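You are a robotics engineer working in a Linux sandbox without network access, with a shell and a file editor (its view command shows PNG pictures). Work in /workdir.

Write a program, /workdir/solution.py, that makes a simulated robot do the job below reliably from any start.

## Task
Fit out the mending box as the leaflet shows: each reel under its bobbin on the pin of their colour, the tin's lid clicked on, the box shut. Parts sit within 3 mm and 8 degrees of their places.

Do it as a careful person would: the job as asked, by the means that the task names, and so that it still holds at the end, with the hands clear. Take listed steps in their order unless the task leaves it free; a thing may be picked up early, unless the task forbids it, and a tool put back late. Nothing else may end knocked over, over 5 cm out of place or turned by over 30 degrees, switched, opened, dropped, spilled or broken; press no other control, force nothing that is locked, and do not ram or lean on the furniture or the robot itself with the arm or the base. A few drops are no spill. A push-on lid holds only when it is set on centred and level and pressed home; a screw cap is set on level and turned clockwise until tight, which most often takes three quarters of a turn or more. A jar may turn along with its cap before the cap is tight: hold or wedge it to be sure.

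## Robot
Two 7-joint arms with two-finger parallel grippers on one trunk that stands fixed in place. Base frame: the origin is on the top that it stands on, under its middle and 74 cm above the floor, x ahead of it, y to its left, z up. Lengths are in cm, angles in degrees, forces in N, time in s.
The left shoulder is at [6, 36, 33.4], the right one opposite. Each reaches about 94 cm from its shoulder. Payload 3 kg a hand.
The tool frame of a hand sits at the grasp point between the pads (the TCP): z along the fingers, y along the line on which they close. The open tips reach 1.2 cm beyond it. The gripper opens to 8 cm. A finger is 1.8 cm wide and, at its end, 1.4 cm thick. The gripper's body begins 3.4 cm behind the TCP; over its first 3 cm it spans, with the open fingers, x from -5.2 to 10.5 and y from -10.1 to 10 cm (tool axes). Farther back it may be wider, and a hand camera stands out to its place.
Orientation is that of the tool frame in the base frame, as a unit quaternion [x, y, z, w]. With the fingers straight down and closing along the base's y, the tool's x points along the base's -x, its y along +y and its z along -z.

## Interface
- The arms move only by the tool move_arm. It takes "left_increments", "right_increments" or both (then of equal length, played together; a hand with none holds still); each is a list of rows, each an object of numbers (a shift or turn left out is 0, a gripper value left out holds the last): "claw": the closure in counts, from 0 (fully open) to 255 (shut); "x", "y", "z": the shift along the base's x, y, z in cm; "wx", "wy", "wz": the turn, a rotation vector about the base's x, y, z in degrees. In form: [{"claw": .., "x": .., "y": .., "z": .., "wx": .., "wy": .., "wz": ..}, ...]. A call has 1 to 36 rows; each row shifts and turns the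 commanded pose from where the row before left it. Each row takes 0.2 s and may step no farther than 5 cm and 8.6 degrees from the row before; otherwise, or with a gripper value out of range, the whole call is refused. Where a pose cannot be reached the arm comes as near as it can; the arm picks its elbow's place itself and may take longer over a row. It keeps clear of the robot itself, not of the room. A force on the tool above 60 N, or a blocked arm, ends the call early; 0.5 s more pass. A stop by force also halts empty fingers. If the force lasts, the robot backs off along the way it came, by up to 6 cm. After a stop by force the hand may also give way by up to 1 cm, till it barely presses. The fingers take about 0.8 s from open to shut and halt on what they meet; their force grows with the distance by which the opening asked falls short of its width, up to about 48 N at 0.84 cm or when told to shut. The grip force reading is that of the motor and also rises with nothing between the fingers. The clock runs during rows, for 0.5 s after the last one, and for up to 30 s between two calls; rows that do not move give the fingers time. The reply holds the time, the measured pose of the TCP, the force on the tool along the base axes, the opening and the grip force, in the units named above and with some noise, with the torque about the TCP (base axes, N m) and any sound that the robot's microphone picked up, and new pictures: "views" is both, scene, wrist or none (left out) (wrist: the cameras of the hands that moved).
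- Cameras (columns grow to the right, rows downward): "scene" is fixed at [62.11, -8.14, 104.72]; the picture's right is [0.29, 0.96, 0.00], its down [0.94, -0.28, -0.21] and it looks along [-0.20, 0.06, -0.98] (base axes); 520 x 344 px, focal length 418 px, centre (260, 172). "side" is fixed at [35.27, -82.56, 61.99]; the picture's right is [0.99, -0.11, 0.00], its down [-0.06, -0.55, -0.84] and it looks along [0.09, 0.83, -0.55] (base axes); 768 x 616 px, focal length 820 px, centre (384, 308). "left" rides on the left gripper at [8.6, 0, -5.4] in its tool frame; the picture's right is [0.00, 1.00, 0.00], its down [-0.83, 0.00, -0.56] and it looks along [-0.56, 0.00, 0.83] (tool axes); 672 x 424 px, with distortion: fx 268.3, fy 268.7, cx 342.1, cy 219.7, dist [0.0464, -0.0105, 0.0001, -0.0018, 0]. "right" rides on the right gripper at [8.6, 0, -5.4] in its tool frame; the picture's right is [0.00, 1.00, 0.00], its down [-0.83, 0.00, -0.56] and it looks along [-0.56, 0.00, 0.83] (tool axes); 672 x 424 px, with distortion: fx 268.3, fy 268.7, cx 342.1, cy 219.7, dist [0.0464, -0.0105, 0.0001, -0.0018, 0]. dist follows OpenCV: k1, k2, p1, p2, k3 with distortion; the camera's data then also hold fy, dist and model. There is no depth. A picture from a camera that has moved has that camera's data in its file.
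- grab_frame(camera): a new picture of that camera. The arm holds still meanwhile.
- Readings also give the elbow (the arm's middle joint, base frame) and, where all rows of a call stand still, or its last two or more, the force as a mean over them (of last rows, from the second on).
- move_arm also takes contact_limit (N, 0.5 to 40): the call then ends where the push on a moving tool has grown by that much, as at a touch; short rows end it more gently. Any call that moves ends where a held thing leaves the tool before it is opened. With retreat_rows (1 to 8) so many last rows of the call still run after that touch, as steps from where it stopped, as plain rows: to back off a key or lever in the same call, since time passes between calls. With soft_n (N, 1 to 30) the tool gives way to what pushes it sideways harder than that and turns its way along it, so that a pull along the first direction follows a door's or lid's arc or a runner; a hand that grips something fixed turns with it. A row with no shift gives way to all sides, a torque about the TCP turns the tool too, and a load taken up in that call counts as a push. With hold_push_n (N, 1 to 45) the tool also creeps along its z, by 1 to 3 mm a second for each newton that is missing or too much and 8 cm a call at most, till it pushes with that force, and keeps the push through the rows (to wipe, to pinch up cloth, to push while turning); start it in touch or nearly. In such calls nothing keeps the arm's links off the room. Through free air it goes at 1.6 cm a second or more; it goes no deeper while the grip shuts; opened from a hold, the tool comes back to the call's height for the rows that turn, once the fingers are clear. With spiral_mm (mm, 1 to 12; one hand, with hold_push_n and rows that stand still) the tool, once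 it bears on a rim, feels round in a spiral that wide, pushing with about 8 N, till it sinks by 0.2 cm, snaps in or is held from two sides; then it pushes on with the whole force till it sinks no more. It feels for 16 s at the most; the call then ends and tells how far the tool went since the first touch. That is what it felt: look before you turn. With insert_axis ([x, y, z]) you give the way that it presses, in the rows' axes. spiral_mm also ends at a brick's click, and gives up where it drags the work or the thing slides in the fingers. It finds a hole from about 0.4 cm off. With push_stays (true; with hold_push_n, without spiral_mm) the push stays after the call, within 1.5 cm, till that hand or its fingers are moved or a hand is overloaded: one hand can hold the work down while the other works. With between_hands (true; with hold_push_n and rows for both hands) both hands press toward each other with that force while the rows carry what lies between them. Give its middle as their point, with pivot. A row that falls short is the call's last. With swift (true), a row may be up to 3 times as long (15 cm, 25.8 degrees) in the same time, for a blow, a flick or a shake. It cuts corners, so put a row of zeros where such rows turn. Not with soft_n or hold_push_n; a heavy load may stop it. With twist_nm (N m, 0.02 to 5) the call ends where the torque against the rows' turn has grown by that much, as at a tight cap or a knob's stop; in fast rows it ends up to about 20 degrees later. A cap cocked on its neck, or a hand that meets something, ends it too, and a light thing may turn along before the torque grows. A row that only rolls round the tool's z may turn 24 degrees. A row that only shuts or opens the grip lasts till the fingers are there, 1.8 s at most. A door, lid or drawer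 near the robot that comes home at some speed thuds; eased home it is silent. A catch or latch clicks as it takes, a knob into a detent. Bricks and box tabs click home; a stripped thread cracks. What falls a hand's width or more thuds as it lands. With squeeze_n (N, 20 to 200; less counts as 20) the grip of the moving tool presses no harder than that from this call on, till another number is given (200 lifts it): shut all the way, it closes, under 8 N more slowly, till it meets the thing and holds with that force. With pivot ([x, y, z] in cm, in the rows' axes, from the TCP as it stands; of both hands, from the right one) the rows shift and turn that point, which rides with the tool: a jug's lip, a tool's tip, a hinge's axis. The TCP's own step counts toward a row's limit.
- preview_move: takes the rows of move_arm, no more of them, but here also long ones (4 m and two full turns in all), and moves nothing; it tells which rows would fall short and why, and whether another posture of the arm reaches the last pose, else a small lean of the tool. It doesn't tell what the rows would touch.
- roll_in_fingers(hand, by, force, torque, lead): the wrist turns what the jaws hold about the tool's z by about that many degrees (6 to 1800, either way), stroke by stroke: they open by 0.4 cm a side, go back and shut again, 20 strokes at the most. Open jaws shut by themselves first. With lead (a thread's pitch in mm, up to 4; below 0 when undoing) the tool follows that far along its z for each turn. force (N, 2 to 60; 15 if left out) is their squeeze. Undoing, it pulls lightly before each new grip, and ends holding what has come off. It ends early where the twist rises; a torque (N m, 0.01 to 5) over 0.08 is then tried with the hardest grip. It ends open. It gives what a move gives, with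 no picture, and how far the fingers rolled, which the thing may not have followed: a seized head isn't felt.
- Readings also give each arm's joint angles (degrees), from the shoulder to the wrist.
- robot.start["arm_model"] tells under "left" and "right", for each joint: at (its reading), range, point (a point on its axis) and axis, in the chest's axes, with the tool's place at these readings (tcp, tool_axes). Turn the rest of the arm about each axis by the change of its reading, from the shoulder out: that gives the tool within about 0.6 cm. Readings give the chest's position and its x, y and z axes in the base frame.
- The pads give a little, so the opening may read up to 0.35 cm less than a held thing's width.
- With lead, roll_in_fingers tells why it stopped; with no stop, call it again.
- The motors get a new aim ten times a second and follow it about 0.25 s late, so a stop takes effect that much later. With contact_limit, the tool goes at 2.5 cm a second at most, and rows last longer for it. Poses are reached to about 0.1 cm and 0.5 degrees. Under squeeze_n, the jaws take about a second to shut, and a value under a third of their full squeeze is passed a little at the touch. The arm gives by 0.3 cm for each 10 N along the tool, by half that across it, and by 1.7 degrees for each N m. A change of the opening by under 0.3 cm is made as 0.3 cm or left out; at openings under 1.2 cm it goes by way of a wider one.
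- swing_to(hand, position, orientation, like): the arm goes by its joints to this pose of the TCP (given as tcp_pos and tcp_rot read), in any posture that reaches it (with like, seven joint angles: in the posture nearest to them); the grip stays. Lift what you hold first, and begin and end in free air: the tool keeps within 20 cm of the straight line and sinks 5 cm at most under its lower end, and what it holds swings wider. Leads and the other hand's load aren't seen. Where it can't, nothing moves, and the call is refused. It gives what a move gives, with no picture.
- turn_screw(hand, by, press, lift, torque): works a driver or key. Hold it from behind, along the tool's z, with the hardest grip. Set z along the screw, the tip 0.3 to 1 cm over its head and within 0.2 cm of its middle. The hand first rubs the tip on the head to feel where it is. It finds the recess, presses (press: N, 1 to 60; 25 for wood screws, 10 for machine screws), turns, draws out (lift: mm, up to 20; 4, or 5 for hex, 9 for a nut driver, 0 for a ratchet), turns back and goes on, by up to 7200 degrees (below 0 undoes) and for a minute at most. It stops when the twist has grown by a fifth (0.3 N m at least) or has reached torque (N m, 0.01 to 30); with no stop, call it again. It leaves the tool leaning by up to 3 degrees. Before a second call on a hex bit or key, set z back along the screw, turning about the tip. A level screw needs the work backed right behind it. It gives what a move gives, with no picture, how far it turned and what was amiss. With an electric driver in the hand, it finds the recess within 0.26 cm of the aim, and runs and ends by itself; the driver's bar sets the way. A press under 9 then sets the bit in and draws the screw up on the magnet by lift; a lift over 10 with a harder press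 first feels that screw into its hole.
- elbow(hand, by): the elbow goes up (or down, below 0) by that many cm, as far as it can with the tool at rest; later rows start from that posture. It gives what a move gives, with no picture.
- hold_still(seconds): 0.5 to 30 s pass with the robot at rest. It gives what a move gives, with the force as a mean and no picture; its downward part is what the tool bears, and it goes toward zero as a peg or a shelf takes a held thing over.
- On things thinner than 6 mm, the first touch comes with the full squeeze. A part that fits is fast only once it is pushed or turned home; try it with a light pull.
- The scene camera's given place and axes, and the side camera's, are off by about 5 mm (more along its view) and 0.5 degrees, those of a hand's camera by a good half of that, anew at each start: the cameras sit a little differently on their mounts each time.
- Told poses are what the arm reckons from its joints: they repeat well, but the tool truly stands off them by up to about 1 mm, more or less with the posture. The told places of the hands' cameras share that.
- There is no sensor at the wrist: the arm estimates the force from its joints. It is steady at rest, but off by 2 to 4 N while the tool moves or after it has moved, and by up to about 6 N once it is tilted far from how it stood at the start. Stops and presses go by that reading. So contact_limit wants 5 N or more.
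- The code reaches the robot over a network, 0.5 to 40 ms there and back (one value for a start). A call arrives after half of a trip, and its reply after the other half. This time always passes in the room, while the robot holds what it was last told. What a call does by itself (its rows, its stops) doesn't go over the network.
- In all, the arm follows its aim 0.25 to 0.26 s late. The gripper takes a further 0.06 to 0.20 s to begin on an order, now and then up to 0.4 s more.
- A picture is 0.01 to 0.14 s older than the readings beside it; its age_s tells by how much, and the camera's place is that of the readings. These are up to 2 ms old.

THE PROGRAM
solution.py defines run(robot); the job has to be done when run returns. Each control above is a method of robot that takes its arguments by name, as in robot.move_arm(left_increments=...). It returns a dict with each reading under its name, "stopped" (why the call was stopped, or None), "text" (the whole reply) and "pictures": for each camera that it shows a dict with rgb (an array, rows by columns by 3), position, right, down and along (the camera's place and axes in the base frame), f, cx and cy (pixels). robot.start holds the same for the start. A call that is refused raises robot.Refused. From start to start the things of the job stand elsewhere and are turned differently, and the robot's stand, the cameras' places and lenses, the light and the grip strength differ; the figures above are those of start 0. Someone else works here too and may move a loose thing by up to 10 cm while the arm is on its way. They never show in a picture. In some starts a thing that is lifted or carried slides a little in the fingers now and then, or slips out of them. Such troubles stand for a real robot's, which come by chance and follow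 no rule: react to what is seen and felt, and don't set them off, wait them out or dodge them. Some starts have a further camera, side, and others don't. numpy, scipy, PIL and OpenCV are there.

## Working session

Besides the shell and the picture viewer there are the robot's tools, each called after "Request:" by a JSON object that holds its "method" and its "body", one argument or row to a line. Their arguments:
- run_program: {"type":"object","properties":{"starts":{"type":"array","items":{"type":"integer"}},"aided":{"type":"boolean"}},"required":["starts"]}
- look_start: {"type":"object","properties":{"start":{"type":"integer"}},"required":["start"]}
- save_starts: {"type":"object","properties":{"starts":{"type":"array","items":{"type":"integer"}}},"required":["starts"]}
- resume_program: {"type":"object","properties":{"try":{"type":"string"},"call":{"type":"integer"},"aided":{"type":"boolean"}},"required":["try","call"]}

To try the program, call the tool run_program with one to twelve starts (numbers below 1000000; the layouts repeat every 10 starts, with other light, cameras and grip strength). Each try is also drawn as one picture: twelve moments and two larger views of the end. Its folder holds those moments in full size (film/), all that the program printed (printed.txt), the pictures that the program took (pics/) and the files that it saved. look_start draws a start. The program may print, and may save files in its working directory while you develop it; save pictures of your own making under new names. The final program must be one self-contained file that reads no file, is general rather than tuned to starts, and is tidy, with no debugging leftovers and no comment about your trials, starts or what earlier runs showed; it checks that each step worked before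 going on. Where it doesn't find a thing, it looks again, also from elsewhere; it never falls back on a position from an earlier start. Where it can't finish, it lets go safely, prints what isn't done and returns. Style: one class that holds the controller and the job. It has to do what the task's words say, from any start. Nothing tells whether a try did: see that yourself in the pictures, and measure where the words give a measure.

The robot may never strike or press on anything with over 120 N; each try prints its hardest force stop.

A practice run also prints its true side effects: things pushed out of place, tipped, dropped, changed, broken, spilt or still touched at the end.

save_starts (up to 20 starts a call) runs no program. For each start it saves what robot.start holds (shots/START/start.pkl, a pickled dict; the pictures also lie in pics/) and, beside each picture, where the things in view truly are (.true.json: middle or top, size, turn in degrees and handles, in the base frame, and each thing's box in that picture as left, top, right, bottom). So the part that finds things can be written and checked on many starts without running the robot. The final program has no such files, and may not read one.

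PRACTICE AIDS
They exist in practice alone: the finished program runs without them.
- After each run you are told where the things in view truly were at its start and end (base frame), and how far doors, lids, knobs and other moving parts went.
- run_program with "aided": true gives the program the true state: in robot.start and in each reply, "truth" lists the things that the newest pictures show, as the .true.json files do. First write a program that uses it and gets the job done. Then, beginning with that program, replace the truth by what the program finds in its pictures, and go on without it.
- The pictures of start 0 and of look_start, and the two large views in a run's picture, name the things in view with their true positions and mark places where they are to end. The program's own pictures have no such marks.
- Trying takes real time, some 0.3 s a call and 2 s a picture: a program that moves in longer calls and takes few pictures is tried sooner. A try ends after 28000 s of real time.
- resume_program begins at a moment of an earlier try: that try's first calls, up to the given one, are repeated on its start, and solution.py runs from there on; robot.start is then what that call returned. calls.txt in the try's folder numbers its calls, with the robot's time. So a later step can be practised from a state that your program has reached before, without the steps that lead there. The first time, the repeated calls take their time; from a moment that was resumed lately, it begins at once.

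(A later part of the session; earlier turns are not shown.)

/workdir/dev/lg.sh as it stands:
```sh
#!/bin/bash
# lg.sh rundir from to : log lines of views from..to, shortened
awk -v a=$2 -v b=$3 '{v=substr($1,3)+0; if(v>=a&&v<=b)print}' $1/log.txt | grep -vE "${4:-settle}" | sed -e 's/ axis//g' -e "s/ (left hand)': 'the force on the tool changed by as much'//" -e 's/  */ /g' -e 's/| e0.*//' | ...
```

Request:
{"method": "run_program", "body": {
  "starts": [20,21,22,23,24,25,26,27,28,29,30,31]
}}

```text
start 20: the program ran to its end; ended at 536 s after 356 calls; force stops 0; side effects: none; picture: runs/012_start20/film.png
truly, at the start (base frame, cm): long divider middle [43.1, -8.0, 2.4], turned 39.0 degrees; short divider middle [41.0, -16.9, 2.4], turned 39.0 degrees; short divider middle [55.3, -5.3, 2.4], turned 39.0 degrees; red cotton reel middle [53.7, 25.6, 2.7], turned 39.0 degrees; red wound bobbin middle [53.0, 17.4, 1.5], turned 39.0 degrees; yellow cotton reel middle [44.8, 18.4, 2.7], turned 39.0 degrees; yellow wound bobbin middle [61.9, 24.5, 1.5], turned 39.0 degrees; green cotton reel middle [58.1, 29.2, 2.7], turned 39.0 degrees; green wound bobbin middle [48.6, 13.8, 1.5], turned 39.0 degrees; blue cotton reel middle [49.3, 22.0, 2.7], turned 39.0 degrees; blue wound bobbin middle [57.5, 21.0, 1.5], turned 39.0 degrees; pincushion middle [65.4, 18.4, 2.6], turned 39.0 degrees; round tape measure middle [53.8, 9.0, 1.8], turned 39.0 degrees; thread wax cake middle [70.2, 12.6, 1.8], turned 39.0 degrees; button tin middle [59.6, 13.7, 2.0], turned 39.0 degrees; thimble middle [60.5, 4.7, 2.0], turned 39.0 degrees
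truly, at the end (base frame, cm): long divider middle [35.4, 2.0, 2.9], turned 38.0 degrees; short divider middle [38.5, 4.5, 2.9], turned 128.0 degrees; short divider middle [32.2, -0.4, 2.9], turned 128.0 degrees; red cotton reel middle [25.2, -1.0, 3.2], turned -31.0 degrees; red wound bobbin middle [25.2, -1.1, 5.6], turned -27.0 degrees; yellow cotton reel middle [28.0, 1.2, 3.2], turned 99.0 degrees; yellow wound bobbin middle [28.0, 1.2, 5.6], turned -26.0 degrees; green cotton reel middle [38.0, 8.9, 3.2], turned -50.0 degrees; green wound bobbin middle [37.9, 8.9, 5.6], turned -30.0 degrees; blue cotton reel middle [40.8, 11.2, 3.2], turned 88.0 degrees; blue wound bobbin middle [40.8, 11.1, 5.6], turned -35.0 degrees; pincushion middle [31.3, -6.0, 3.1], turned 89.0 degrees; round tape measure middle [44.2, 4.0, 2.3], turned -81.0 degrees; thread wax cake middle [34.3, 6.1, 2.3], turned -41.0 degrees; button tin middle [37.7, -0.9, 2.5], turned 100.0 degrees; thimble middle [31.6, 4.0, 2.5], turned -11.0 degrees

start 21: the program ran to its end; ended at 523 s after 356 calls; force stops 0; side effects: none; picture: runs/012_start21/film.png
truly, at the start (base frame, cm): long divider middle [44.9, -5.7, 2.1], turned 40.0 degrees; short divider middle [42.9, -14.6, 2.1], turned 40.0 degrees; short divider middle [57.1, -2.8, 2.1], turned 40.0 degrees; red cotton reel middle [55.0, 28.1, 2.4], turned 40.0 degrees; red wound bobbin middle [54.5, 19.8, 1.2], turned 40.0 degrees; yellow cotton reel middle [46.3, 20.8, 2.4], turned 40.0 degrees; yellow wound bobbin middle [63.2, 27.1, 1.2], turned 40.0 degrees; green cotton reel middle [59.4, 31.7, 2.4], turned 40.0 degrees; green wound bobbin middle [50.1, 16.2, 1.2], turned 40.0 degrees; blue cotton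 reel middle [50.7, 24.4, 2.4], turned 40.0 degrees; blue wound bobbin middle [58.9, 23.5, 1.2], turned 40.0 degrees; pincushion middle [66.9, 21.0, 2.3], turned 40.0 degrees; round tape measure middle [55.4, 11.4, 1.5], turned 40.0 degrees; thread wax cake middle [71.7, 15.3, 1.5], turned 40.0 degrees; button tin middle [61.1, 16.2, 1.7], turned 40.0 degrees; thimble middle [62.1, 7.3, 1.7], turned 40.0 degrees
truly, at the end (base frame, cm): long divider middle [37.0, 4.4, 2.6], turned 41.0 degrees; short divider middle [40.0, 7.1, 2.6], turned 131.0 degrees; short divider middle [34.0, 1.8, 2.6], turned -49.0 degrees; red cotton reel middle [26.9, 0.9, 2.9], turned -30.0 degrees; red wound bobbin middle [27.0, 0.9, 5.3], turned -27.0 degrees; yellow cotton reel middle [29.7, 3.3, 2.9], turned 100.0 degrees; yellow wound bobbin middle [29.7, 3.2, 5.3], turned -25.0 degrees; green cotton reel middle [39.3, 11.5, 2.9], turned -50.0 degrees; green wound bobbin middle [39.3, 11.5, 5.3], turned 19.0 degrees; blue cotton reel middle [42.0, 13.9, 2.9], turned 88.0 degrees; blue wound bobbin middle [42.0, 13.8, 5.3], turned -27.0 degrees; pincushion middle [33.4, -3.8, 2.8], turned -170.0 degrees; round tape measure middle [45.6, 6.8, 2.0], turned 20.0 degrees; thread wax cake middle [35.8, 8.5, 2.0], turned -40.0 degrees; button tin middle [39.6, 1.6, 2.2], turned 10.0 degrees; thimble middle [33.1, 6.2, 2.2], turned -9.0 degrees

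start 22: the program ran to its end; ended at 512 s after 352 calls; force stops 0; side effects: none; picture: runs/012_start22/film.png
truly, at the start (base frame, cm): long divider middle [47.0, -6.0, 2.3], turned 38.0 degrees; short divider middle [44.7, -14.8, 2.3], turned 38.0 degrees; short divider middle [59.2, -3.4, 2.3], turned 38.0 degrees; red cotton reel middle [57.9, 27.5, 2.6], turned 38.0 degrees; red wound bobbin middle [57.1, 19.3, 1.4], turned 38.0 degrees; yellow cotton reel middle [48.9, 20.5, 2.6], turned 38.0 degrees; yellow wound bobbin middle [66.1, 26.4, 1.4], turned 38.0 degrees; green cotton reel middle [62.3, 31.1, 2.6], turned 38.0 degrees; green wound bobbin middle [52.7, 15.8, 1.4], turned 38.0 degrees; blue cotton reel middle [53.4, 24.0, 2.6], turned 38.0 degrees; blue wound bobbin middle [61.6, 22.8, 1.4], turned 38.0 degrees; pincushion middle [69.5, 20.2, 2.5], turned 38.0 degrees; round tape measure middle [57.8, 10.9, 1.7], turned 38.0 degrees; thread wax cake middle [74.2, 14.3, 1.7], turned 38.0 degrees; button tin middle [63.7, 15.6, 1.9], turned 38.0 degrees; thimble middle [64.4, 6.6, 1.9], turned 38.0 degrees
truly, at the end (base frame, cm): long divider middle [39.0, 4.2, 2.8], turned 39.0 degrees; short divider middle [42.1, 6.8, 2.8], turned 128.0 degrees; short divider middle [35.9, 1.8, 2.8], turned 128.0 degrees; red cotton reel middle [28.8, 1.2, 3.1], turned -30.0 degrees; red wound bobbin middle [28.9, 1.1, 5.5], turned -30.0 degrees; yellow cotton reel middle [31.7, 3.4, 3.1], turned 100.0 degrees; yellow wound bobbin middle [31.7, 3.4, 5.5], turned -30.0 degrees; green cotton reel middle [41.6, 11.3, 3.1], turned -50.0 degrees; green wound bobbin middle [41.5, 11.2, 5.5], turned -20.0 degrees; blue cotton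 reel middle [44.4, 13.5, 3.1], turned 89.0 degrees; blue wound bobbin middle [44.4, 13.5, 5.5], turned -35.0 degrees; pincushion middle [35.1, -3.8, 3.0], turned 5.0 degrees; round tape measure middle [47.7, 6.3, 2.2], turned -80.0 degrees; thread wax cake middle [38.0, 8.4, 2.2], turned -50.0 degrees; button tin middle [41.4, 1.4, 2.4], turned -90.0 degrees; thimble middle [35.2, 6.2, 2.4], turned -10.0 degrees

start 23: the program ran to its end; ended at 629 s after 434 calls; force stops 0; side effects: none; picture: runs/012_start23/film.png
truly, at the start (base frame, cm): long divider middle [46.4, -4.1, 2.0], turned 42.0 degrees; short divider middle [44.7, -13.0, 2.0], turned 42.0 degrees; short divider middle [58.4, -0.8, 2.0], turned 42.0 degrees; red cotton reel middle [55.4, 30.0, 2.3], turned 42.0 degrees; red wound bobbin middle [55.1, 21.8, 1.1], turned 42.0 degrees; yellow cotton reel middle [46.9, 22.5, 2.3], turned 42.0 degrees; yellow wound bobbin middle [63.7, 29.3, 1.1], turned 42.0 degrees; green cotton reel middle [59.7, 33.8, 2.3], turned 42.0 degrees; green wound bobbin middle [50.9, 18.0, 1.1], turned 42.0 degrees; blue cotton reel middle [51.2, 26.2, 2.3], turned 42.0 degrees; blue wound bobbin middle [59.4, 25.5, 1.1], turned 42.0 degrees; pincushion middle [67.5, 23.4, 2.3], turned 42.0 degrees; round tape measure middle [56.3, 13.4, 1.4], turned 42.0 degrees; thread wax cake middle [72.5, 17.8, 1.4], turned 42.0 degrees; button tin middle [61.9, 18.4, 1.7], turned 42.0 degrees; thimble middle [63.1, 9.5, 1.6], turned 42.0 degrees
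truly, at the end (base frame, cm): long divider middle [37.9, 5.8, 2.5], turned 42.0 degrees; short divider middle [40.8, 8.6, 2.5], turned 132.0 degrees; short divider middle [34.9, 3.2, 2.5], turned 132.0 degrees; red cotton reel middle [28.0, 2.1, 2.8], turned -25.0 degrees; red wound bobbin middle [28.0, 2.1, 5.2], turned -29.0 degrees; yellow cotton reel middle [30.6, 4.5, 2.8], turned -113.0 degrees; yellow wound bobbin middle [30.6, 4.5, 5.2], turned -25.0 degrees; green cotton reel middle [40.1, 12.9, 2.8], turned -50.0 degrees; green wound bobbin middle [40.0, 13.0, 5.2], turned -15.0 degrees; blue cotton reel middle [42.7, 15.4, 2.8], turned 90.0 degrees; blue wound bobbin middle [42.7, 15.3, 5.2], turned -29.0 degrees; pincushion middle [34.5, -2.5, 2.8], turned 10.0 degrees; round tape measure middle [46.5, 8.4, 1.9], turned 20.0 degrees; thread wax cake middle [36.5, 9.8, 1.9], turned -40.0 degrees; button tin middle [40.5, 3.0, 2.2], turned 10.0 degrees; thimble middle [33.9, 7.5, 2.1], turned -10.0 degrees
box's lid: it did not go into its place

start 24: the program ran to its end; ended at 523 s after 368 calls; force stops 0; side effects: none; picture: runs/012_start24/film.png
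truly, at the start (base frame, cm): long divider middle [51.6, 0.1, 1.6], turned 42.0 degrees; short divider middle [49.9, -8.8, 1.6], turned 42.0 degrees; short divider middle [63.7, 3.5, 1.6], turned 42.0 degrees; red cotton reel middle [60.6, 34.3, 1.9], turned 42.0 degrees; red wound bobbin middle [60.3, 26.0, 0.7], turned 42.0 degrees; yellow cotton reel middle [52.1, 26.7, 1.9], turned 42.0 degrees; yellow wound bobbin middle [68.9, 33.6, 0.7], turned 42.0 degrees; green cotton reel middle [64.9, 38.1, 1.9], turned 42.0 degrees; green wound bobbin middle [56.1, 22.2, 0.7], turned 42.0 degrees; blue cotton reel middle [56.3, 30.5, 1.9], turned 42.0 degrees; blue wound bobbin middle [64.6, 29.8, 0.7], turned 42.0 degrees; pincushion middle [72.7, 27.6, 1.8], turned 42.0 degrees; round tape measure middle [61.5, 17.6, 1.0], turned 42.0 degrees; thread wax cake middle [77.7, 22.0, 1.0], turned 42.0 degrees; button tin middle [67.1, 22.6, 1.2], turned 42.0 degrees; thimble middle [68.3, 13.7, 1.2], turned 42.0 degrees
truly, at the end (base frame, cm): long divider middle [42.9, 10.0, 2.1], turned 42.0 degrees; short divider middle [45.9, 12.7, 2.1], turned 132.0 degrees; short divider middle [40.0, 7.4, 2.1], turned 132.0 degrees; red cotton reel middle [33.0, 6.3, 2.4], turned -28.0 degrees; red wound bobbin middle [33.0, 6.4, 4.8], turned -29.0 degrees; yellow cotton reel middle [35.7, 8.8, 2.4], turned 94.0 degrees; yellow wound bobbin middle [35.7, 8.8, 4.8], turned -30.0 degrees; green cotton reel middle [45.1, 17.1, 2.4], turned -60.0 degrees; green wound bobbin middle [45.1, 17.1, 4.8], turned -30.0 degrees; blue cotton reel middle [47.8, 19.5, 2.4], turned 88.0 degrees; blue wound bobbin middle [47.8, 19.5, 4.8], turned -41.0 degrees; pincushion middle [39.4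, 1.8, 2.3], turned 180.0 degrees; round tape measure middle [51.6, 12.5, 1.5], turned 19.0 degrees; thread wax cake middle [41.6, 14.0, 1.5], turned -51.0 degrees; button tin middle [45.5, 7.2, 1.7], turned 10.0 degrees; thimble middle [39.1, 11.8, 1.7], turned -10.0 degrees

start 25: the program ran to its end; ended at 580 s after 392 calls; force stops 0; side effects: none; picture: runs/012_start25/film.png
truly, at the start (base frame, cm): long divider middle [51.1, -3.2, 1.5], turned 42.0 degrees; short divider middle [49.5, -12.1, 1.5], turned 42.0 degrees; short divider middle [63.1, 0.4, 1.5], turned 42.0 degrees; red cotton reel middle [59.6, 31.1, 1.8], turned 42.0 degrees; red wound bobbin middle [59.5, 22.8, 0.6], turned 42.0 degrees; yellow cotton reel middle [51.2, 23.4, 1.8], turned 42.0 degrees; yellow wound bobbin middle [67.9, 30.5, 0.6], turned 42.0 degrees; green cotton reel middle [63.8, 34.9, 1.8], turned 42.0 degrees; green wound bobbin middle [55.3, 19.0, 0.6], turned 42.0 degrees; blue cotton reel middle [55.4, 27.2, 1.8], turned 42.0 degrees; blue wound bobbin middle [63.7, 26.7, 0.6], turned 42.0 degrees; pincushion middle [71.8, 24.6, 1.8], turned 42.0 degrees; round tape measure middle [60.7, 14.5, 0.9], turned 42.0 degrees; thread wax cake middle [76.8, 19.1, 0.9], turned 42.0 degrees; button tin middle [66.2, 19.5, 1.2], turned 42.0 degrees; thimble middle [67.6, 10.6, 1.1], turned 42.0 degrees
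truly, at the end (base frame, cm): long divider middle [42.3, 6.6, 2.0], turned 43.0 degrees; short divider middle [45.3, 9.4, 2.0], turned 133.0 degrees; short divider middle [39.4, 4.0, 2.0], turned 133.0 degrees; red cotton reel middle [32.5, 2.9, 2.3], turned -26.0 degrees; red wound bobbin middle [32.5, 2.8, 4.7], turned -24.0 degrees; yellow cotton reel middle [35.1, 5.3, 2.3], turned 106.0 degrees; yellow wound bobbin middle [35.1, 5.3, 4.7], turned -15.0 degrees; green cotton reel middle [44.4, 13.8, 2.3], turned -46.0 degrees; green wound bobbin middle [44.4, 13.7, 4.7], turned -17.0 degrees; blue cotton reel middle [47.1, 16.3, 2.3], turned 94.0 degrees; blue wound bobbin middle [47.0, 16.2, 4.7], turned -29.0 degrees; pincushion middle [39.0, -1.6, 2.3], turned 10.0 degrees; round tape measure middle [50.9, 9.3, 1.4], turned -75.0 degrees; thread wax cake middle [41.0, 10.6, 1.4], turned -36.0 degrees; button tin middle [45.0, 3.9, 1.7], turned 9.0 degrees; thimble middle [38.5, 8.3, 1.6], turned -4.0 degrees
long divider: it did not go into its place

start 26: the program ran to its end; ended at 1337 s after 367 calls; force stops 0; side effects: none; picture: runs/012_start26/film.png
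truly, at the start (base frame, cm): long divider middle [51.0, -2.8, 1.8], turned 42.0 degrees; short divider middle [49.3, -11.7, 1.8], turned 42.0 degrees; short divider middle [63.0, 0.5, 1.8], turned 42.0 degrees; red cotton reel middle [59.8, 31.3, 2.1], turned 42.0 degrees; red wound bobbin middle [59.6, 23.0, 0.9], turned 42.0 degrees; yellow cotton reel middle [51.4, 23.7, 2.1], turned 42.0 degrees; yellow wound bobbin middle [68.1, 30.6, 0.9], turned 42.0 degrees; green cotton reel middle [64.1, 35.1, 2.1], turned 42.0 degrees; green wound bobbin middle [55.4, 19.2, 0.9], turned 42.0 degrees; blue cotton reel middle [55.6, 27.5, 2.1], turned 42.0 degrees; blue wound bobbin middle [63.8, 26.8, 0.9], turned 42.0 degrees; pincushion middle [71.9, 24.7, 2.1], turned 42.0 degrees; round tape measure middle [60.8, 14.7, 1.2], turned 42.0 degrees; thread wax cake middle [77.0, 19.1, 1.2], turned 42.0 degrees; button tin middle [66.4, 19.7, 1.5], turned 42.0 degrees; thimble middle [67.6, 10.8, 1.4], turned 42.0 degrees
truly, at the end (base frame, cm): long divider middle [51.0, -2.5, 2.5], turned 44.0 degrees; short divider middle [49.3, -11.8, 1.8], turned 42.0 degrees; short divider middle [63.0, 0.5, 1.8], turned 42.0 degrees; red cotton reel middle [59.8, 31.3, 2.1], turned 42.0 degrees; red wound bobbin middle [59.6, 23.0, 0.9], turned 42.0 degrees; yellow cotton reel middle [51.4, 23.7, 2.1], turned 42.0 degrees; yellow wound bobbin middle [68.1, 30.6, 0.9], turned 42.0 degrees; green cotton reel middle [64.1, 35.1, 2.1], turned 42.0 degrees; green wound bobbin middle [55.4, 19.2, 0.9], turned 42.0 degrees; blue cotton reel middle [55.6, 27.5, 2.1], turned 42.0 degrees; blue wound bobbin middle [63.8, 26.8, 0.9], turned 42.0 degrees; pincushion middle [71.9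, 24.7, 2.1], turned 42.0 degrees; round tape measure middle [60.8, 14.7, 1.2], turned 42.0 degrees; thread wax cake middle [77.0, 19.1, 1.2], turned 42.0 degrees; button tin middle [66.4, 19.7, 1.5], turned 42.0 degrees; thimble middle [67.7, 10.8, 1.4], turned 42.0 degrees
long divider: it did not go into its place
long divider: it did not go into its place
long divider: it was not found
long divider: it did not go into its place
long divider: it did not go into its place
long divider: it is no longer where it was
Stopped, as the long divider could not be fitted. Not done: long divider, first short divider, second short divider, red reel, yellow reel, green reel, blue reel, red bobbin, yellow bobbin, green bobbin, blue bobbin, thimble, wax cake, pincushion, button tin, tape measure, tin's lid, box's lid

start 27: the program ran to its end; ended at 865 s after 257 calls; force stops 0; side effects: none; picture: runs/012_start27/film.png
truly, at the start (base frame, cm): long divider middle [45.3, -6.4, 2.0], turned 40.0 degrees; short divider middle [43.3, -15.2, 2.0], turned 40.0 degrees; short divider middle [57.5, -3.5, 2.0], turned 40.0 degrees; red cotton reel middle [55.5, 27.4, 2.3], turned 40.0 degrees; red wound bobbin middle [54.9, 19.2, 1.1], turned 40.0 degrees; yellow cotton reel middle [46.7, 20.1, 2.3], turned 40.0 degrees; yellow wound bobbin middle [63.7, 26.4, 1.1], turned 40.0 degrees; green cotton reel middle [59.9, 31.1, 2.3], turned 40.0 degrees; green wound bobbin middle [50.6, 15.5, 1.1], turned 40.0 degrees; blue cotton reel middle [51.1, 23.8, 2.3], turned 40.0 degrees; blue wound bobbin middle [59.3, 22.8, 1.1], turned 40.0 degrees; pincushion middle [67.3, 20.3, 2.3], turned 40.0 degrees; round tape measure middle [55.8, 10.8, 1.4],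 turned 40.0 degrees; thread wax cake middle [72.1, 14.6, 1.4], turned 40.0 degrees; button tin middle [61.6, 15.6, 1.7], turned 40.0 degrees; thimble middle [62.5, 6.6, 1.6], turned 40.0 degrees
truly, at the end (base frame, cm): long divider middle [44.0, -4.7, 0.7], turned 40.0 degrees; short divider middle [43.4, -15.3, 2.0], turned 40.0 degrees; short divider middle [57.5, -3.5, 2.0], turned 40.0 degrees; red cotton reel middle [55.6, 27.3, 2.3], turned 40.0 degrees; red wound bobbin middle [55.0, 19.1, 1.1], turned 40.0 degrees; yellow cotton reel middle [46.8, 20.1, 2.3], turned 40.0 degrees; yellow wound bobbin middle [63.8, 26.4, 1.1], turned 40.0 degrees; green cotton reel middle [59.9, 31.0, 2.3], turned 40.0 degrees; green wound bobbin middle [50.6, 15.4, 1.1], turned 40.0 degrees; blue cotton reel middle [51.2, 23.7, 2.3], turned 40.0 degrees; blue wound bobbin middle [59.4, 22.7, 1.1], turned 40.0 degrees; pincushion middle [67.4, 20.3, 2.3], turned 40.0 degrees; round tape measure middle [55.9, 10.7, 1.4], turned 40.0 degrees; thread wax cake middle [72.2, 14.5, 1.4], turned 40.0 degrees; button tin middle [61.6, 15.5, 1.7], turned 40.0 degrees; thimble middle [62.6, 6.5, 1.6], turned 40.0 degrees
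long divider: it slipped out of the fingers
long divider: the fingers met something on their way down
long divider: the fingers met something on their way down
long divider: the fingers met something on their way down
long divider: the fingers met something on their way down
long divider: the fingers met something on their way down
Stopped, as the long divider could not be fitted. Not done: long divider, first short divider, second short divider, red reel, yellow reel, green reel, blue reel, red bobbin, yellow bobbin, green bobbin, blue bobbin, thimble, wax cake, pincushion, button tin, tape measure, tin's lid, box's lid

start 28: the program ran to its end; ended at 407 s after 174 calls; force stops 0; side effects: none; picture: runs/012_start28/film.png
truly, at the start (base frame, cm): long divider middle [52.4, -1.8, 2.1], turned 43.0 degrees; short divider middle [50.9, -10.7, 2.1], turned 43.0 degrees; short divider middle [64.3, 1.9, 2.1], turned 43.0 degrees; red cotton reel middle [60.3, 32.6, 2.4], turned 43.0 degrees; red wound bobbin middle [60.3, 24.3, 1.2], turned 43.0 degrees; yellow cotton reel middle [52.0, 24.8, 2.4], turned 43.0 degrees; yellow wound bobbin middle [68.5, 32.2, 1.2], turned 43.0 degrees; green cotton reel middle [64.4, 36.5, 2.4], turned 43.0 degrees; green wound bobbin middle [56.1, 20.4, 1.2], turned 43.0 degrees; blue cotton reel middle [56.1, 28.7, 2.4], turned 43.0 degrees; blue wound bobbin middle [64.4, 28.3, 1.2], turned 43.0 degrees; pincushion middle [72.6, 26.3, 2.3], turned 43.0 degrees; round tape measure middle [61.7, 16.0, 1.5], turned 43.0 degrees; thread wax cake middle [77.7, 20.9, 1.5], turned 43.0 degrees; button tin middle [67.1, 21.2, 1.7], turned 43.0 degrees; thimble middle [68.7, 12.3, 1.7], turned 43.0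 degrees
truly, at the end (base frame, cm): long divider middle [43.6, 7.8, 2.6], turned 43.0 degrees; short divider middle [50.9, -10.7, 2.1], turned 43.0 degrees; short divider middle [63.1, 3.1, 2.1], turned 47.0 degrees; red cotton reel middle [60.3, 32.6, 2.4], turned 43.0 degrees; red wound bobbin middle [60.3, 24.3, 1.2], turned 43.0 degrees; yellow cotton reel middle [52.0, 24.8, 2.4], turned 43.0 degrees; yellow wound bobbin middle [68.5, 32.2, 1.2], turned 43.0 degrees; green cotton reel middle [64.4, 36.5, 2.4], turned 43.0 degrees; green wound bobbin middle [56.1, 20.4, 1.2], turned 43.0 degrees; blue cotton reel middle [56.1, 28.7, 2.4], turned 43.0 degrees; blue wound bobbin middle [64.4, 28.3, 1.2], turned 43.0 degrees; pincushion middle [72.6, 26.3, 2.3], turned 43.0 degrees; round tape measure middle [61.7, 16.0, 1.5], turned 43.0 degrees; thread wax cake middle [77.7, 20.9, 1.5], turned 43.0 degrees; button tin middle [67.1, 21.2, 1.7], turned 43.0 degrees; thimble middle [68.7, 12.3, 1.7], turned 43.0 degrees
first short divider: it slipped out of the fingers
first short divider: the grip missed it
first short divider: it slipped out of the fingers
first short divider: the grip missed it
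first short divider: it is out of reach
first short divider: it is out of reach
Stopped, as the first short divider could not be fitted. Not done: first short divider, second short divider, red reel, yellow reel, green reel, blue reel, red bobbin, yellow bobbin, green bobbin, blue bobbin, thimble, wax cake, pincushion, button tin, tape measure, tin's lid, box's lid

start 29: the program ran to its end; ended at 516 s after 366 calls; force stops 0; side effects: none; picture: runs/012_start29/film.png
truly, at the start (base frame, cm): long divider middle [49.3, -5.3, 1.5], turned 41.0 degrees; short divider middle [47.4, -14.2, 1.5], turned 41.0 degrees; short divider middle [61.4, -2.2, 1.5], turned 41.0 degrees; red cotton reel middle [59.0, 28.6, 1.8], turned 41.0 degrees; red wound bobbin middle [58.6, 20.4, 0.6], turned 41.0 degrees; yellow cotton reel middle [50.3, 21.2, 1.8], turned 41.0 degrees; yellow wound bobbin middle [67.2, 27.8, 0.6], turned 41.0 degrees; green cotton reel middle [63.3, 32.3, 1.8], turned 41.0 degrees; green wound bobbin middle [54.2, 16.7, 0.6], turned 41.0 degrees; blue cotton reel middle [54.7, 24.9, 1.8], turned 41.0 degrees; blue wound bobbin middle [62.9, 24.1, 0.6], turned 41.0 degrees; pincushion middle [70.9, 21.7, 1.7], turned 41.0 degrees; round tape measure middle [59.5, 12.0, 0.9], turned 41.0 degrees; thread wax cake middle [75.8, 16.0, 0.9], turned 41.0 degrees; button tin middle [65.2, 16.9, 1.1], turned 41.0 degrees; thimble middle [66.3, 7.9, 1.1], turned 41.0 degrees
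truly, at the end (base frame, cm): long divider middle [41.0, 4.7, 2.0], turned 40.0 degrees; short divider middle [44.1, 7.3, 2.0], turned 130.0 degrees; short divider middle [38.0, 2.0, 2.0], turned 130.0 degrees; red cotton reel middle [31.0, 1.1, 2.3], turned -30.0 degrees; red wound bobbin middle [31.0, 1.1, 4.7], turned -30.0 degrees; yellow cotton reel middle [33.7, 3.5, 2.3], turned 100.0 degrees; yellow wound bobbin middle [33.8, 3.5, 4.7], turned -30.0 degrees; green cotton reel middle [43.3, 11.6, 2.3], turned -50.0 degrees; green wound bobbin middle [43.4, 11.7, 4.7], turned -30.0 degrees; blue cotton reel middle [46.1, 14.0, 2.3], turned 89.0 degrees; blue wound bobbin middle [46.1, 14.0, 4.7], turned -30.0 degrees; pincushion middle [37.4, -3.6, 2.2], turned 10.0 degrees; round tape measure middle [49.7, 6.9, 1.4], turned 20.0 degrees; thread wax cake middle [39.8, 8.6, 1.4], turned -39.0 degrees; button tin middle [43.6, 1.8, 1.6], turned 10.0 degrees; thimble middle [37.2, 6.4, 1.6], turned -10.0 degrees

start 30: the program ran to its end; ended at 520 s after 356 calls; force stops 0; side effects: none; picture: runs/012_start30/film.png
truly, at the start (base frame, cm): long divider middle [43.1, -8.1, 2.4], turned 39.0 degrees; short divider middle [41.0, -16.9, 2.4], turned 39.0 degrees; short divider middle [55.3, -5.3, 2.4], turned 39.0 degrees; red cotton reel middle [53.7, 25.6, 2.7], turned 39.0 degrees; red wound bobbin middle [53.0, 17.4, 1.5], turned 39.0 degrees; yellow cotton reel middle [44.8, 18.4, 2.7], turned 39.0 degrees; yellow wound bobbin middle [61.9, 24.5, 1.5], turned 39.0 degrees; green cotton reel middle [58.1, 29.2, 2.7], turned 39.0 degrees; green wound bobbin middle [48.6, 13.8, 1.5], turned 39.0 degrees; blue cotton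 reel middle [49.3, 22.0, 2.7], turned 39.0 degrees; blue wound bobbin middle [57.5, 20.9, 1.5], turned 39.0 degrees; pincushion middle [65.4, 18.4, 2.6], turned 39.0 degrees; round tape measure middle [53.8, 9.0, 1.8], turned 39.0 degrees; thread wax cake middle [70.2, 12.6, 1.8], turned 39.0 degrees; button tin middle [59.6, 13.7, 2.0], turned 39.0 degrees; thimble middle [60.5, 4.7, 2.0], turned 39.0 degrees
truly, at the end (base frame, cm): long divider middle [35.0, 2.2, 2.9], turned 39.0 degrees; short divider middle [38.1, 4.7, 2.9], turned 129.0 degrees; short divider middle [31.9, -0.4, 2.9], turned 129.0 degrees; red cotton reel middle [24.9, -1.0, 3.2], turned -30.0 degrees; red wound bobbin middle [25.0, -1.0, 5.6], turned -25.0 degrees; yellow cotton reel middle [27.8, 1.3, 3.2], turned 100.0 degrees; yellow wound bobbin middle [27.8, 1.3, 5.6], turned -25.0 degrees; green cotton reel middle [37.6, 9.1, 3.2], turned -50.0 degrees; green wound bobbin middle [37.6, 9.2, 5.6], turned -30.0 degrees; blue cotton reel middle [40.4, 11.3, 3.2], turned 115.0 degrees; blue wound bobbin middle [40.4, 11.4, 5.6], turned -35.0 degrees; pincushion middle [31.2, -5.9, 3.1], turned 90.0 degrees; round tape measure middle [43.8, 4.2, 2.3], turned 15.0 degrees; thread wax cake middle [33.9, 6.2, 2.3], turned -39.0 degrees; button tin middle [37.5, -0.8, 2.5], turned 100.0 degrees; thimble middle [31.3, 4.0, 2.5], turned -10.0 degrees

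start 31: the program ran to its end; ended at 665 s after 460 calls; force stops 0; side effects: none; picture: runs/012_start31/film.png
truly, at the start (base frame, cm): long divider middle [44.9, -5.7, 2.1], turned 40.0 degrees; short divider middle [42.9, -14.6, 2.1], turned 40.0 degrees; short divider middle [57.1, -2.8, 2.1], turned 40.0 degrees; red cotton reel middle [55.0, 28.1, 2.4], turned 40.0 degrees; red wound bobbin middle [54.5, 19.8, 1.2], turned 40.0 degrees; yellow cotton reel middle [46.3, 20.8, 2.4], turned 40.0 degrees; yellow wound bobbin middle [63.3, 27.1, 1.2], turned 40.0 degrees; green cotton reel middle [59.4, 31.7, 2.4], turned 40.0 degrees; green wound bobbin middle [50.1, 16.2, 1.2], turned 40.0 degrees; blue cotton reel middle [50.7, 24.4, 2.4], turned 40.0 degrees; blue wound bobbin middle [58.9, 23.5, 1.2], turned 40.0 degrees; pincushion middle [66.9, 21.0, 2.3], turned 40.0 degrees; round tape measure middle [55.4, 11.4, 1.5], turned 40.0 degrees; thread wax cake middle [71.7, 15.3, 1.5], turned 40.0 degrees; button tin middle [61.1, 16.2, 1.7], turned 40.0 degrees; thimble middle [62.1, 7.3, 1.7], turned 40.0 degrees
truly, at the end (base frame, cm): long divider middle [36.3, 4.7, 2.6], turned 40.0 degrees; short divider middle [39.4, 7.2, 2.6], turned 129.0 degrees; short divider middle [33.3, 2.1, 2.6], turned 129.0 degrees; red cotton reel middle [26.3, 1.4, 2.9], turned -30.0 degrees; red wound bobbin middle [26.3, 1.3, 5.3], turned -31.0 degrees; yellow cotton reel middle [29.1, 3.6, 2.9], turned 100.0 degrees; yellow wound bobbin middle [29.1, 3.6, 5.3], turned -15.0 degrees; green cotton reel middle [38.8, 11.7, 2.9], turned -50.0 degrees; green wound bobbin middle [38.8, 11.7, 5.3], turned -30.0 degrees; blue cotton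 reel middle [41.6, 13.9, 2.9], turned 90.0 degrees; blue wound bobbin middle [41.6, 13.9, 5.3], turned -29.0 degrees; pincushion middle [32.5, -3.4, 2.8], turned 10.0 degrees; round tape measure middle [44.9, 6.8, 2.0], turned -80.0 degrees; thread wax cake middle [35.2, 8.7, 2.0], turned -40.0 degrees; button tin middle [38.8, 1.8, 2.2], turned 10.0 degrees; thimble middle [32.6, 6.5, 2.2], turned -9.0 degrees
first short divider: it did not go into its place
box's lid: it did not go into its place
```

```bash
cd /workdir; X="settle|spot|there\?|place yaw|grasp worth 4.[67]"; echo 26; dev/lg.sh runs/012_start26 4 28 "$X" | head -44; echo 25; dev/lg.sh runs/012_start25 9 14 "$X"; echo 31; dev/lg.sh runs/012_start31 15 21 "$X"
```

```text
26
[v4] box e0.66 c1.00 [42.69 6.96 1.72] yaw 41.9 [0. 0.]
[v4] calibration 5 [0.19 0.37 0.55] 0.11 1.78
[v4] mount [0.21, -0.108, -0.751, 0.217, 0.099, 1.777] wobble [0.106, 0.102, 0.025, 0.11, 0.078, 0.027] [42.27 6.76 0.98] 43.61 [43, 30, 42, 45, 46]
[v8] == long divider 36.40
[v9] locate e0.70 c0.98 [-0.28 -0.14 0.05] yaw 0.0 [0. 0.] still 0.19
[v10] low 58 e0.82 c1.00 [-0.01 0.06 0.08] yaw 0.0 [0. 0.]
[v10] gripped 0.36 25.30 [ 0.04 0. -2.56]
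[v11] in hand e-0.03 c0.79 [ 0.04 -0. -2.56] yaw 179.9 [ 0.1 -0. ]
[v12] in hand e0.13 c0.79 [ 0.04 -0. -2.56] yaw 179.9 [ 0.1 -0. ]
[v12] track box 805 e0.65 c0.95 [ 0.08 0.07 -0.01] yaw 0.0 [0. 0.]
[v13] track box 634 e0.62 c0.86 [0.25 0.03 0.02] yaw 0.0 [0. 0.]
[v13] level [0.08 0.04 2.7 ] [-0.04 -0.05 0.31]
[v13] NOTE 85.70 {'stopped in row 3} [-0.7, -0.9, 0.5]
[v13] inserted [-0.08 0.06 2.54] [-0.7, -0.9, 0.5] 0.34
[v13] TROUBLE it did not go into its place
[v13] == long divider 85.70
[v14] in hand e0.12 c0.79 [ 0.04 -0. -2.56] yaw 179.8 [ 0.1 -0. ]
[v14] NOTE 95.00 {'stopped in row 4} [1.5, -0.5, -0.1]
[v14] inserted [0.03 0.08 1.01] [1.5, -0.5, -0.1] 0.36
[v15] track box 981 e0.58 c1.00 [-0.01 0.01 0.02] yaw -0.1 [0. 0.]
[v19] seek long divider 0.43 e0.43 c1.00 [ 0.02 -12.84 0.61] yaw 1.6 [-3. -0.4] tilt 3.02
[v23] seek long divider 0.27 e0.29 c0.94 [ 5.87 -14.76 1.2 ] yaw 0.7 [-3.5 34.7] tilt 34.96
[v27] seek yellow reel 0.40 e0.41 c0.99 [18.18 5.86 -0.02] yaw -43.6 [0. 0.] tilt 0.00
[v27] seek green bobbin 0.42 e0.44 c0.95 [18.11 -0.16 -0.14] yaw -43.6 [0. 0.] tilt 0.00
[v27] seek long divider 0.47 e0.54 c0.87 [2.57 9.63 2.12] yaw 0.1 [ 1.3 -7.9] tilt 8.05
25
[v9] locate e0.71 c1.00 [-0.01 0.02 0.01] yaw 0.3 [0. 0.] still 0.71
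[v10] low 68 e0.71 c1.00 [ 0. -0.02 -0.02] yaw 0.0 [0. 0.]
[v10] gripped 0.33 33.90 [ 0.03 0. -2.7 ]
[v11] in hand e0.60 c1.00 [ 0.03 -0. -2.7 ] yaw -179.9 [-0. -0.]
[v12] in hand e0.56 c1.00 [ 0.03 -0.01 -2.7 ] yaw -179.8 [-0. -0.]
[v12] track box 801 e0.64 c0.90 [-0. -0. 0.02] yaw 0.0 [0. 0.]
[v13] track box 712 e0.66 c0.89 [ 0.09 0. -0.02] yaw -0.0 [0. 0.]
[v13] level [-0.05 0.05 2.87] [-0.15 0.34 0.1 ]
[v13] NOTE 83.40 {'stopped in row 4} [-1.7, 0.8, -2.4]
[v13] inserted [0.03 0.03 2.3 ] [-1.7, 0.8, -2.4] 0.33
[v13] TROUBLE it did not go into its place
[v13] == long divider 83.40
[v14] in hand e0.55 c1.00 [ 0.03 -0. -2.7 ] yaw -179.8 [-0. -0.]
[v14] NOTE 92.60 {'stopped in row 6} [-1.9, 0.3, 0.6]
[v14] inserted [-0.05 -0.01 -0. ] [-1.9, 0.3, 0.6] 0.33
31
[v15] locate e0.80 c1.00 [ 0.01 0.03 -0. ] yaw -0.0 [0. 0.] still 0.80
[v16] low 72 e0.86 c1.00 [ 0. -0. -0.] yaw -0.0 [0. 0.]
[v16] gripped 0.36 22.20 [ 1.65 0. -2.63]
[v17] in hand e0.77 c1.00 [ 1.65 -0. -2.63] yaw -179.9 [-0.2 -0. ]
[v18] in hand e0.33 c1.00 [ 1.65 -0. -2.63] yaw -179.9 [-0.2 -0. ]
[v18] track box 800 e0.70 c0.65 [-0.03 -0.06 0.01] yaw 0.0 [0. 0.]
[v19] track box 641 e0.71 c0.67 [-0.01 0.1 -0.05] yaw -0.2 [0. 0.]
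[v19] level [-0.11 -0.12 2.8 ] [0.12 0.38 0.5 ]
[v19] NOTE 107.70 {'stopped in row 5} [-0.7, 0.9, 3.6]
[v19] inserted [-0.04 0.08 2.14] [-0.7, 0.9, 3.6] 0.33
[v19] TROUBLE it did not go into its place
[v19] == first short divider 107.70
[v20] in hand e0.37 c1.00 [ 1.65 0. -2.63] yaw -179.9 [-0.2 -0. ]
[v20] NOTE 115.30 {'stopped in row 11} [-1.4, 1.7, 0.0]
[v21] track box 994 e0.61 c0.82 [0.03 0.09 0.06] yaw -0.1 [0. 0.]
```

```bash
cd /workdir && X="settle|spot|there\?|place yaw|grasp worth 4.[67]|track box"; echo 27; dev/lg.sh runs/012_start27 9 26 "$X" | head -22; echo 28; dev/lg.sh runs/012_start28 15 62 "$X" | head -52
```

```text
27
[v9] locate e0.69 c0.94 [-0.01 0.04 0.03] yaw 0.1 [0. 0.] still 0.66
[v10] low 70 e0.80 c1.00 [-0.01 0.01 0.03] yaw -0.0 [0. 0.]
[v10] gripped 0.30 49.00 [ 0.06 0. -2.62]
[v11] in hand e0.66 c0.83 [ 0.06 -0. -2.62] yaw -179.9 [-0.4 -0. ]
[v11] NOTE 79.40 {'stopped in row 9 (left hand)': 'the held thing left the tool; the comman'} [0.1, -1.4, -1.3]
[v11] TROUBLE it slipped out of the fingers
[v11] == long divider 79.40
[v16] seek long divider 0.52 e0.62 c0.84 [-0. -9.14 0.07] yaw -0.1 [0. 0.6] tilt 0.61
[v16] drag [ 1.67 -1.99 0. ] [ 0.4 -0.4 2.7] 2.56
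[v16] NOTE 129.60 {'stopped in row 7} [0.6, -0.3, 2.1]
[v16] dragged [ 1.65 -1.96 -0.97] [0.5, 0.5, 1.1]
[v20] seek long divider 0.82 e0.82 c1.00 [-0.03 -9.13 0.33] yaw 0.2 [ 0.3 -89.3] tilt 90.61
[v20] drag [ 1.67 -1.99 0. ] [0. 0. 1.42] 4.74
[v20] NOTE 192.20 {'stopped in row 7} [0.2, 0.3, 1.2]
[v20] dragged [ 1.72 -2.07 -0.13] [0.1, 1.3, 5.6]
[v24] seek long divider 0.81 e0.81 c1.00 [-0. -9.23 0.33] yaw -0.1 [ 0. -89.7] tilt 90.28
[v24] grasp worth -22.01 drawback 3.08 open 4.40 tilt 0.29 in hand 90.00 [0. 1.08 1.5 ]
[v25] locate e0.79 c1.00 [ 0.02 -0.02 0.03] yaw -0.0 [0. 0.] still 0.72
[v25] NOTE 235.10 {'stopped in row 15} [0.3, -0.6, 3.2]
[v25] TROUBLE the fingers met something on their way down
[v25] == long divider 235.10
28
[v15] locate e0.78 c1.00 [-0.02 -0. -0. ] yaw -0.1 [0. 0.] still 0.81
[v16] low 64 e0.84 c1.00 [ 0. -0.02 -0.02] yaw -0.0 [0. 0.]
[v16] gripped 0.32 58.10 [ 1.79 0. -2.62]
[v17] in hand e0.70 c1.00 [ 1.79 0.01 -2.62] yaw -180.0 [0. 0.]
[v17] NOTE 104.90 {'stopped in row 15 (left hand)': 'the held thing left the tool; the comman'} [1.5, -1.0, -0.1]
[v17] TROUBLE it slipped out of the fingers
[v17] == first short divider 104.90
[v22] seek first short divider 0.71 e0.72 c0.99 [ 2.61 -10.49 2.91] yaw 41.2 [-61. 26.5] tilt 79.24
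[v22] grasp worth 0.58 drawback 4.20 open 4.40 tilt 21.34 in hand 78.00 [ 3.7 -1.07 1.62]
[v23] locate e0.86 c1.00 [-0.02 0.01 0.01] yaw -0.0 [0. 0.] still 0.86
[v24] low 77 e0.88 c0.95 [-0.02 0.01 -0.01] yaw -0.0 [ 0. -0.3]
[v24] gripped 0.00 44.60 [ 3.74 1.5 -1.11]
[v24] TROUBLE the grip missed it
[v24] == first short divider 159.00
[v29] seek first short divider 0.69 e0.70 c0.97 [ 5.64 -11.21 2.81] yaw 64.7 [-84.6 4.8] tilt 87.57
[v29] grasp worth 1.88 drawback 2.86 open 4.40 tilt 20.58 in hand 90.00 [-0.3 -0.6 1.5]
[v30] locate e0.81 c1.00 [-0.01 -0. 0.04] yaw -0.0 [0.1 0. ] still 0.82
[v31] low 90 e0.81 c1.00 [-0.02 -0.02 -0.03] yaw -0.1 [-0.1 1.1]
[v31] gripped 2.91 57.80 [-0.25 1.5 -0.56]
[v32] in hand e0.43 c1.00 [-0.25 1.5 -0.56] yaw 179.9 [ 0. -90.]
[v32] right [-0.03 -0.03 0.08] [-0.16 0.16 0.16] [23.6, 12.4, -27.6, 137.1, 89.9, 96.7, -58.0] 8.01 [0.5, -0.1, 2.1] None
[v32] right [-0.05 -0. -0.06] [ 0.32 -0.16 -0.32] [28.5, 12.5, -21.4, 136.8, 99.2, 89.9, -58.3] 4.00 [0.6, 0.6, 0.4] None
[v32] right [-0.05 0.02 0.02] [-0.06 0.06 0.06] [28.4, 12.3, -21.2, 136.6, 98.8, 89.7, 32.2] 0.34 [1.7, -0.1, 0.6] None
[v32] right [-0.04 0.04 0.02] [ 0. 0. -0.23] [28.5, 12.3, -21.2, 136.7, 98.9, 89.7, 32.1] 0.34 [3.1, 0.2, 0.8] None
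[v32] right [-0.07 -0.03 0.01] [ 0. 0. -0.] [21.8, 12.3, -25.8, 137.1, 89.8, 96.3, 31.6] 3.94 [0.3, 1.7, 1.0] None
[v32] right [-0.04 0.08 0.08] [ 0.3 -0.2 -0.02] [10.9, -27.8, -25.8, 142.7, -12.8, 63.2, 23.7] 3.94 [0.9, 0.6, -0.4] None
[v33] in hand e0.75 c1.00 [-0.25 0. -2.6 ] yaw -0.0 [0. 0.]
[v33] NOTE 251.80 {'stopped in row 6} [1.5, -1.2, -0.4]
[v33] inserted [0.02 0.04 0.31] [1.5, -1.2, -0.4] 0.31
[v37] seek first short divider 0.75 e0.76 c0.98 [ 11.38 -18.5 -0.02] yaw -179.8 [-0.1 0.4] tilt 0.44
[v38] locate e0.77 c1.00 [ 0.02 -0.01 0.03] yaw -0.0 [-0. -0.] still 0.76
[v39] low 64 e0.86 c1.00 [-0. -0.02 0. ] yaw -0.0 [-0. 0.5]
[v39] gripped 0.32 58.00 [ 1.68 0. -2.61]
[v40] in hand e0.73 c1.00 [ 1.68 -0. -2.61] yaw -0.0 [ 0. -0.]
[v40] NOTE 294.10 {'stopped in row 8 (left hand)': 'the held thing left the tool; the comman'} [2.2, -0.7, -1.0]
[v40] TROUBLE it slipped out of the fingers
[v40] == first short divider 294.10
[v45] seek first short divider 0.77 e0.80 c0.96 [ 11.12 -17.51 1.12] yaw 3.5 [-3.4 72.4] tilt 107.23
[v45] grasp worth 0.74 drawback 3.94 open 4.40 tilt 5.23 in hand 102.00 [ 1.7 -1.07 1.38]
[v46] locate e0.79 c0.96 [-0.06 -0.01 -0.02] yaw -0.0 [-0. -0.] still 0.71
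[v47] low 87 e0.82 c0.96 [ 0.01 -0.08 0.04] yaw -0.0 [-0. 2.]
[v47] gripped 0.94 58.30 [ 1.73 1.5 -1.12]
[v47] SHORT 341.40 [-0.14 0.17 -1.05] [3.1, 46.2, 25.2, 105.0, -33.6, 28.7, -83.4]
[v47] TROUBLE the grip missed it
[v47] == first short divider 341.40
[v47] SHORT 343.00 [ 0.28 -0.19 1.13] [0.8, 41.4, 28.0, 107.5, -31.4, 31.3, -84.8]
[v47] SHORT 345.50 [ 0.2 -0.11 1.1 ] [-10.7, -1.7, 47.8, 142.8, 2.2, 38.5, -91.8]
[v48] SHORT 348.50 [ 0.22 -0.11 1.09] [-6.7, 40.7, 43.1, 99.4, -34.0, 53.7, -160.1]
[v49] SHORT 351.70 [ 0.21 -0.14 1.02] [5.5, 35.0, 27.9, 100.4, -19.9, 49.8, -78.2]
[v50] SHORT 354.90 [ 0.19 -0.16 1.07] [19.7, 31.9, 11.7, 101.2, -8.1, 47.4, 4.9]
[v51] SHORT 358.10 [ 0.19 -0.14 1.04] [34.1, 31.5, -4.3, 101.1, 2.8, 47.5, 88.1]
[v52] seek first short divider 0.77 e0.77 c1.00 [ 11.19 -16.79 3.04] yaw -75.1 [0.1 0.1] DOWN tilt 179.87
```

```bash
cd /workdir && X="settle|spot|there\?|place yaw|grasp worth 4.[67]|NOTE"; n=$(grep -n "== box's lid" runs/012_start23/log.txt | head -1 | sed 's/.*\[v\([0-9]*\)\].*/\1/'); dev/lg.sh runs/012_start23 $n $((n+9)) "$X" | head -24;  n=$(grep -n "== box's lid" runs/012_start31/log.txt | head -1 | sed 's/.*\[v\([0-9]*\)\].*/\1/'); echo 31; dev/lg.sh runs/012_start31 $((n+2)) $((n+6)) "$X"; grep -c SLID runs/012_*/log.txt | tr '\n' ' '; grep -h "mount" runs/012_*/log.txt | sed 's/wobble.*\] [0-9.]* \[/ [/' | cut -c1-120; sed -n '/def find_pads/,/def rests/p' src/d_job.py
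```

```text
[v129] track box 778 e0.61 c0.00 [ 0.02 -0.09 0.05] yaw -0.0 [0. 0.]
[v129] == box's lid 476.80
[v130] locate e0.75 c1.00 [0.04 0. 0.01] yaw 0.2 [0. 0.] still 0.75
[v131] low 199 e0.65 c1.00 [0. 0. 0.01] yaw -0.0 [0. 0.]
[v131] gripped 2.95 25.00 [-0.01 0. -4.73]
[v132] in hand e0.65 c1.00 [-0.02 -0. -4.73] yaw -90.1 [0. 0.] 
[v133] in hand e0.41 c1.00 [-0.02 -0.01 -4.74] yaw -90.2 [-0.2 0.1] | SLID e0.54 c1.00 [-0.47 -0.05 -4.61] yaw -90.1 [1.9 0.3]
[v133] track box 44 e0.93 c0.00 [-0.02 0.03 0.03] yaw -0.0 [0. 0.]
[v134] in hand e0.46 c0.99 [-0.48 -0.05 -4.61] yaw -90.1 [2.1 0.3]
[v134] inserted [-0.02 -0.04 0.85] [0.3, -0.1, -1.2] 2.95
[v135] in hand e0.41 c0.99 [-0.47 -0.06 -4.61] yaw -90.1 [2.2 0.3] | SLID e0.52 c0.99 [-0.55 -0.04 -4.65] yaw -90.0 [3.9 0.4]
[v136] in hand e0.47 c1.00 [-0.54 -0.04 -4.65] yaw -90.0 [3.8 0.4]
[v136] track box 86 e0.64 c0.00 [ 0.01 -0.02 -0.04] yaw 0.0 [0. 0.]
[v137] in hand e0.48 c0.99 [-0.55 -0.04 -4.65] yaw -90.0 [3.9 0.4]
[v137] inserted [ 0.11 -0.07 0.84] [0.1, -0.3, 0.8] 2.95
[v138] in hand e0.42 c0.99 [-0.55 -0.04 -4.65] yaw -90.0 [4.1 0.4]
31
[v141] low 197 e0.64 c0.99 [0. 0.01 0.01] yaw 0.0 [0. 0.]
[v141] gripped 2.96 21.80 [ 0. 0. -4.71]
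[v142] in hand e0.56 c0.99 [ 0.02 -0. -4.72] yaw -90.0 [-0.2 0. ] 
[v143] in hand e0.42 c1.00 [ 0.02 -0.01 -4.73] yaw -90.1 [-0.2 0.2]
[v143] track box 172 e0.63 c0.00 [-0.06 -0.02 0.01] yaw 0.0 [0. 0.]
[v144] in hand e0.47 c1.00 [ 0.03 -0.02 -4.73] yaw -90.1 [-0.1 0.2]
[v144] inserted [ 0.06 -0.05 0.72] [-1.6, 0.9, 0.9] 2.96
[v145] in hand e0.45 c0.99 [ 0.03 -0.02 -4.73] yaw -90.2 [-0.1 0.2]
runs/012_start20/log.txt:0 runs/012_start21/log.txt:1 runs/012_start22/log.txt:0 runs/012_start23/log.txt:2 runs/012_start24/log.txt:1 runs/012_start25/log.txt:2 runs/012_start26/log.txt:0 runs/012_start27/log.txt:0 runs/012_start28/log.txt:0 runs/012_start29/log.txt:0 runs/012_start30/log.txt:2 runs/012_start31/log.txt:0 [v4] mount [-0.044, 0.101, -0.452, 0.147, 0.05, 0.508]  [56, 56, 56, 56, 56]
[v4] mount [0.325, 0.062, -0.028, 0.049, -0.026, 0.314]  [56, 56, 56, 56, 56]
[v4] mount [-0.171, 0.17, -0.341, 0.004, -0.251, 0.272]  [56, 56, 55, 56, 55]
[v4] mount [-0.103, -0.067, 0.162, 0.14, -0.082, -0.125]  [56, 56, 56, 56, 56]
[v4] mount [-0.02, -0.134, -0.136, -0.051, 0.076, 0.507]  [56, 56, 56, 56, 56]
[v4] mount [0.027, 0.014, 0.3, -0.362, 0.085, 0.084]  [56, 56, 56, 56, 56]
[v4] mount [0.21, -0.108, -0.751, 0.217, 0.099, 1.777]  [43, 30, 42, 45, 46]
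[v4] mount [0.184, -0.171, 0.329, 0.045, -0.32, -0.1]  [56, 56, 56, 56, 56]
[v4] mount [0.217, 0.013, -0.595, 0.181, 0.04, 0.113]  [56, 56, 56, 56, 56]
[v4] mount [-0.024, 0.328, -0.12, 0.259, -0.166, 0.012]  [56, 56, 56, 56, 56]
[v4] mount [0.429, 0.232, -0.554, 0.132, -0.009, -0.014]  [56, 56, 56, 56, 56]
[v4] mount [-0.085, -0.037, 0.075, -0.13, -0.096, 0.337]  [56, 56, 56, 56, 56]
    def find_pads(self, view):
        poses = np.array([view.hand @ frame(*shift) for shift in grid(*[span(0.6, 0.06)] * 3)])
        return poses[edge_scores(view, PAD_LINES, poses, 1).argmax()]

    def rests(self, thing, yaws=range(0, 180, 5)):
```

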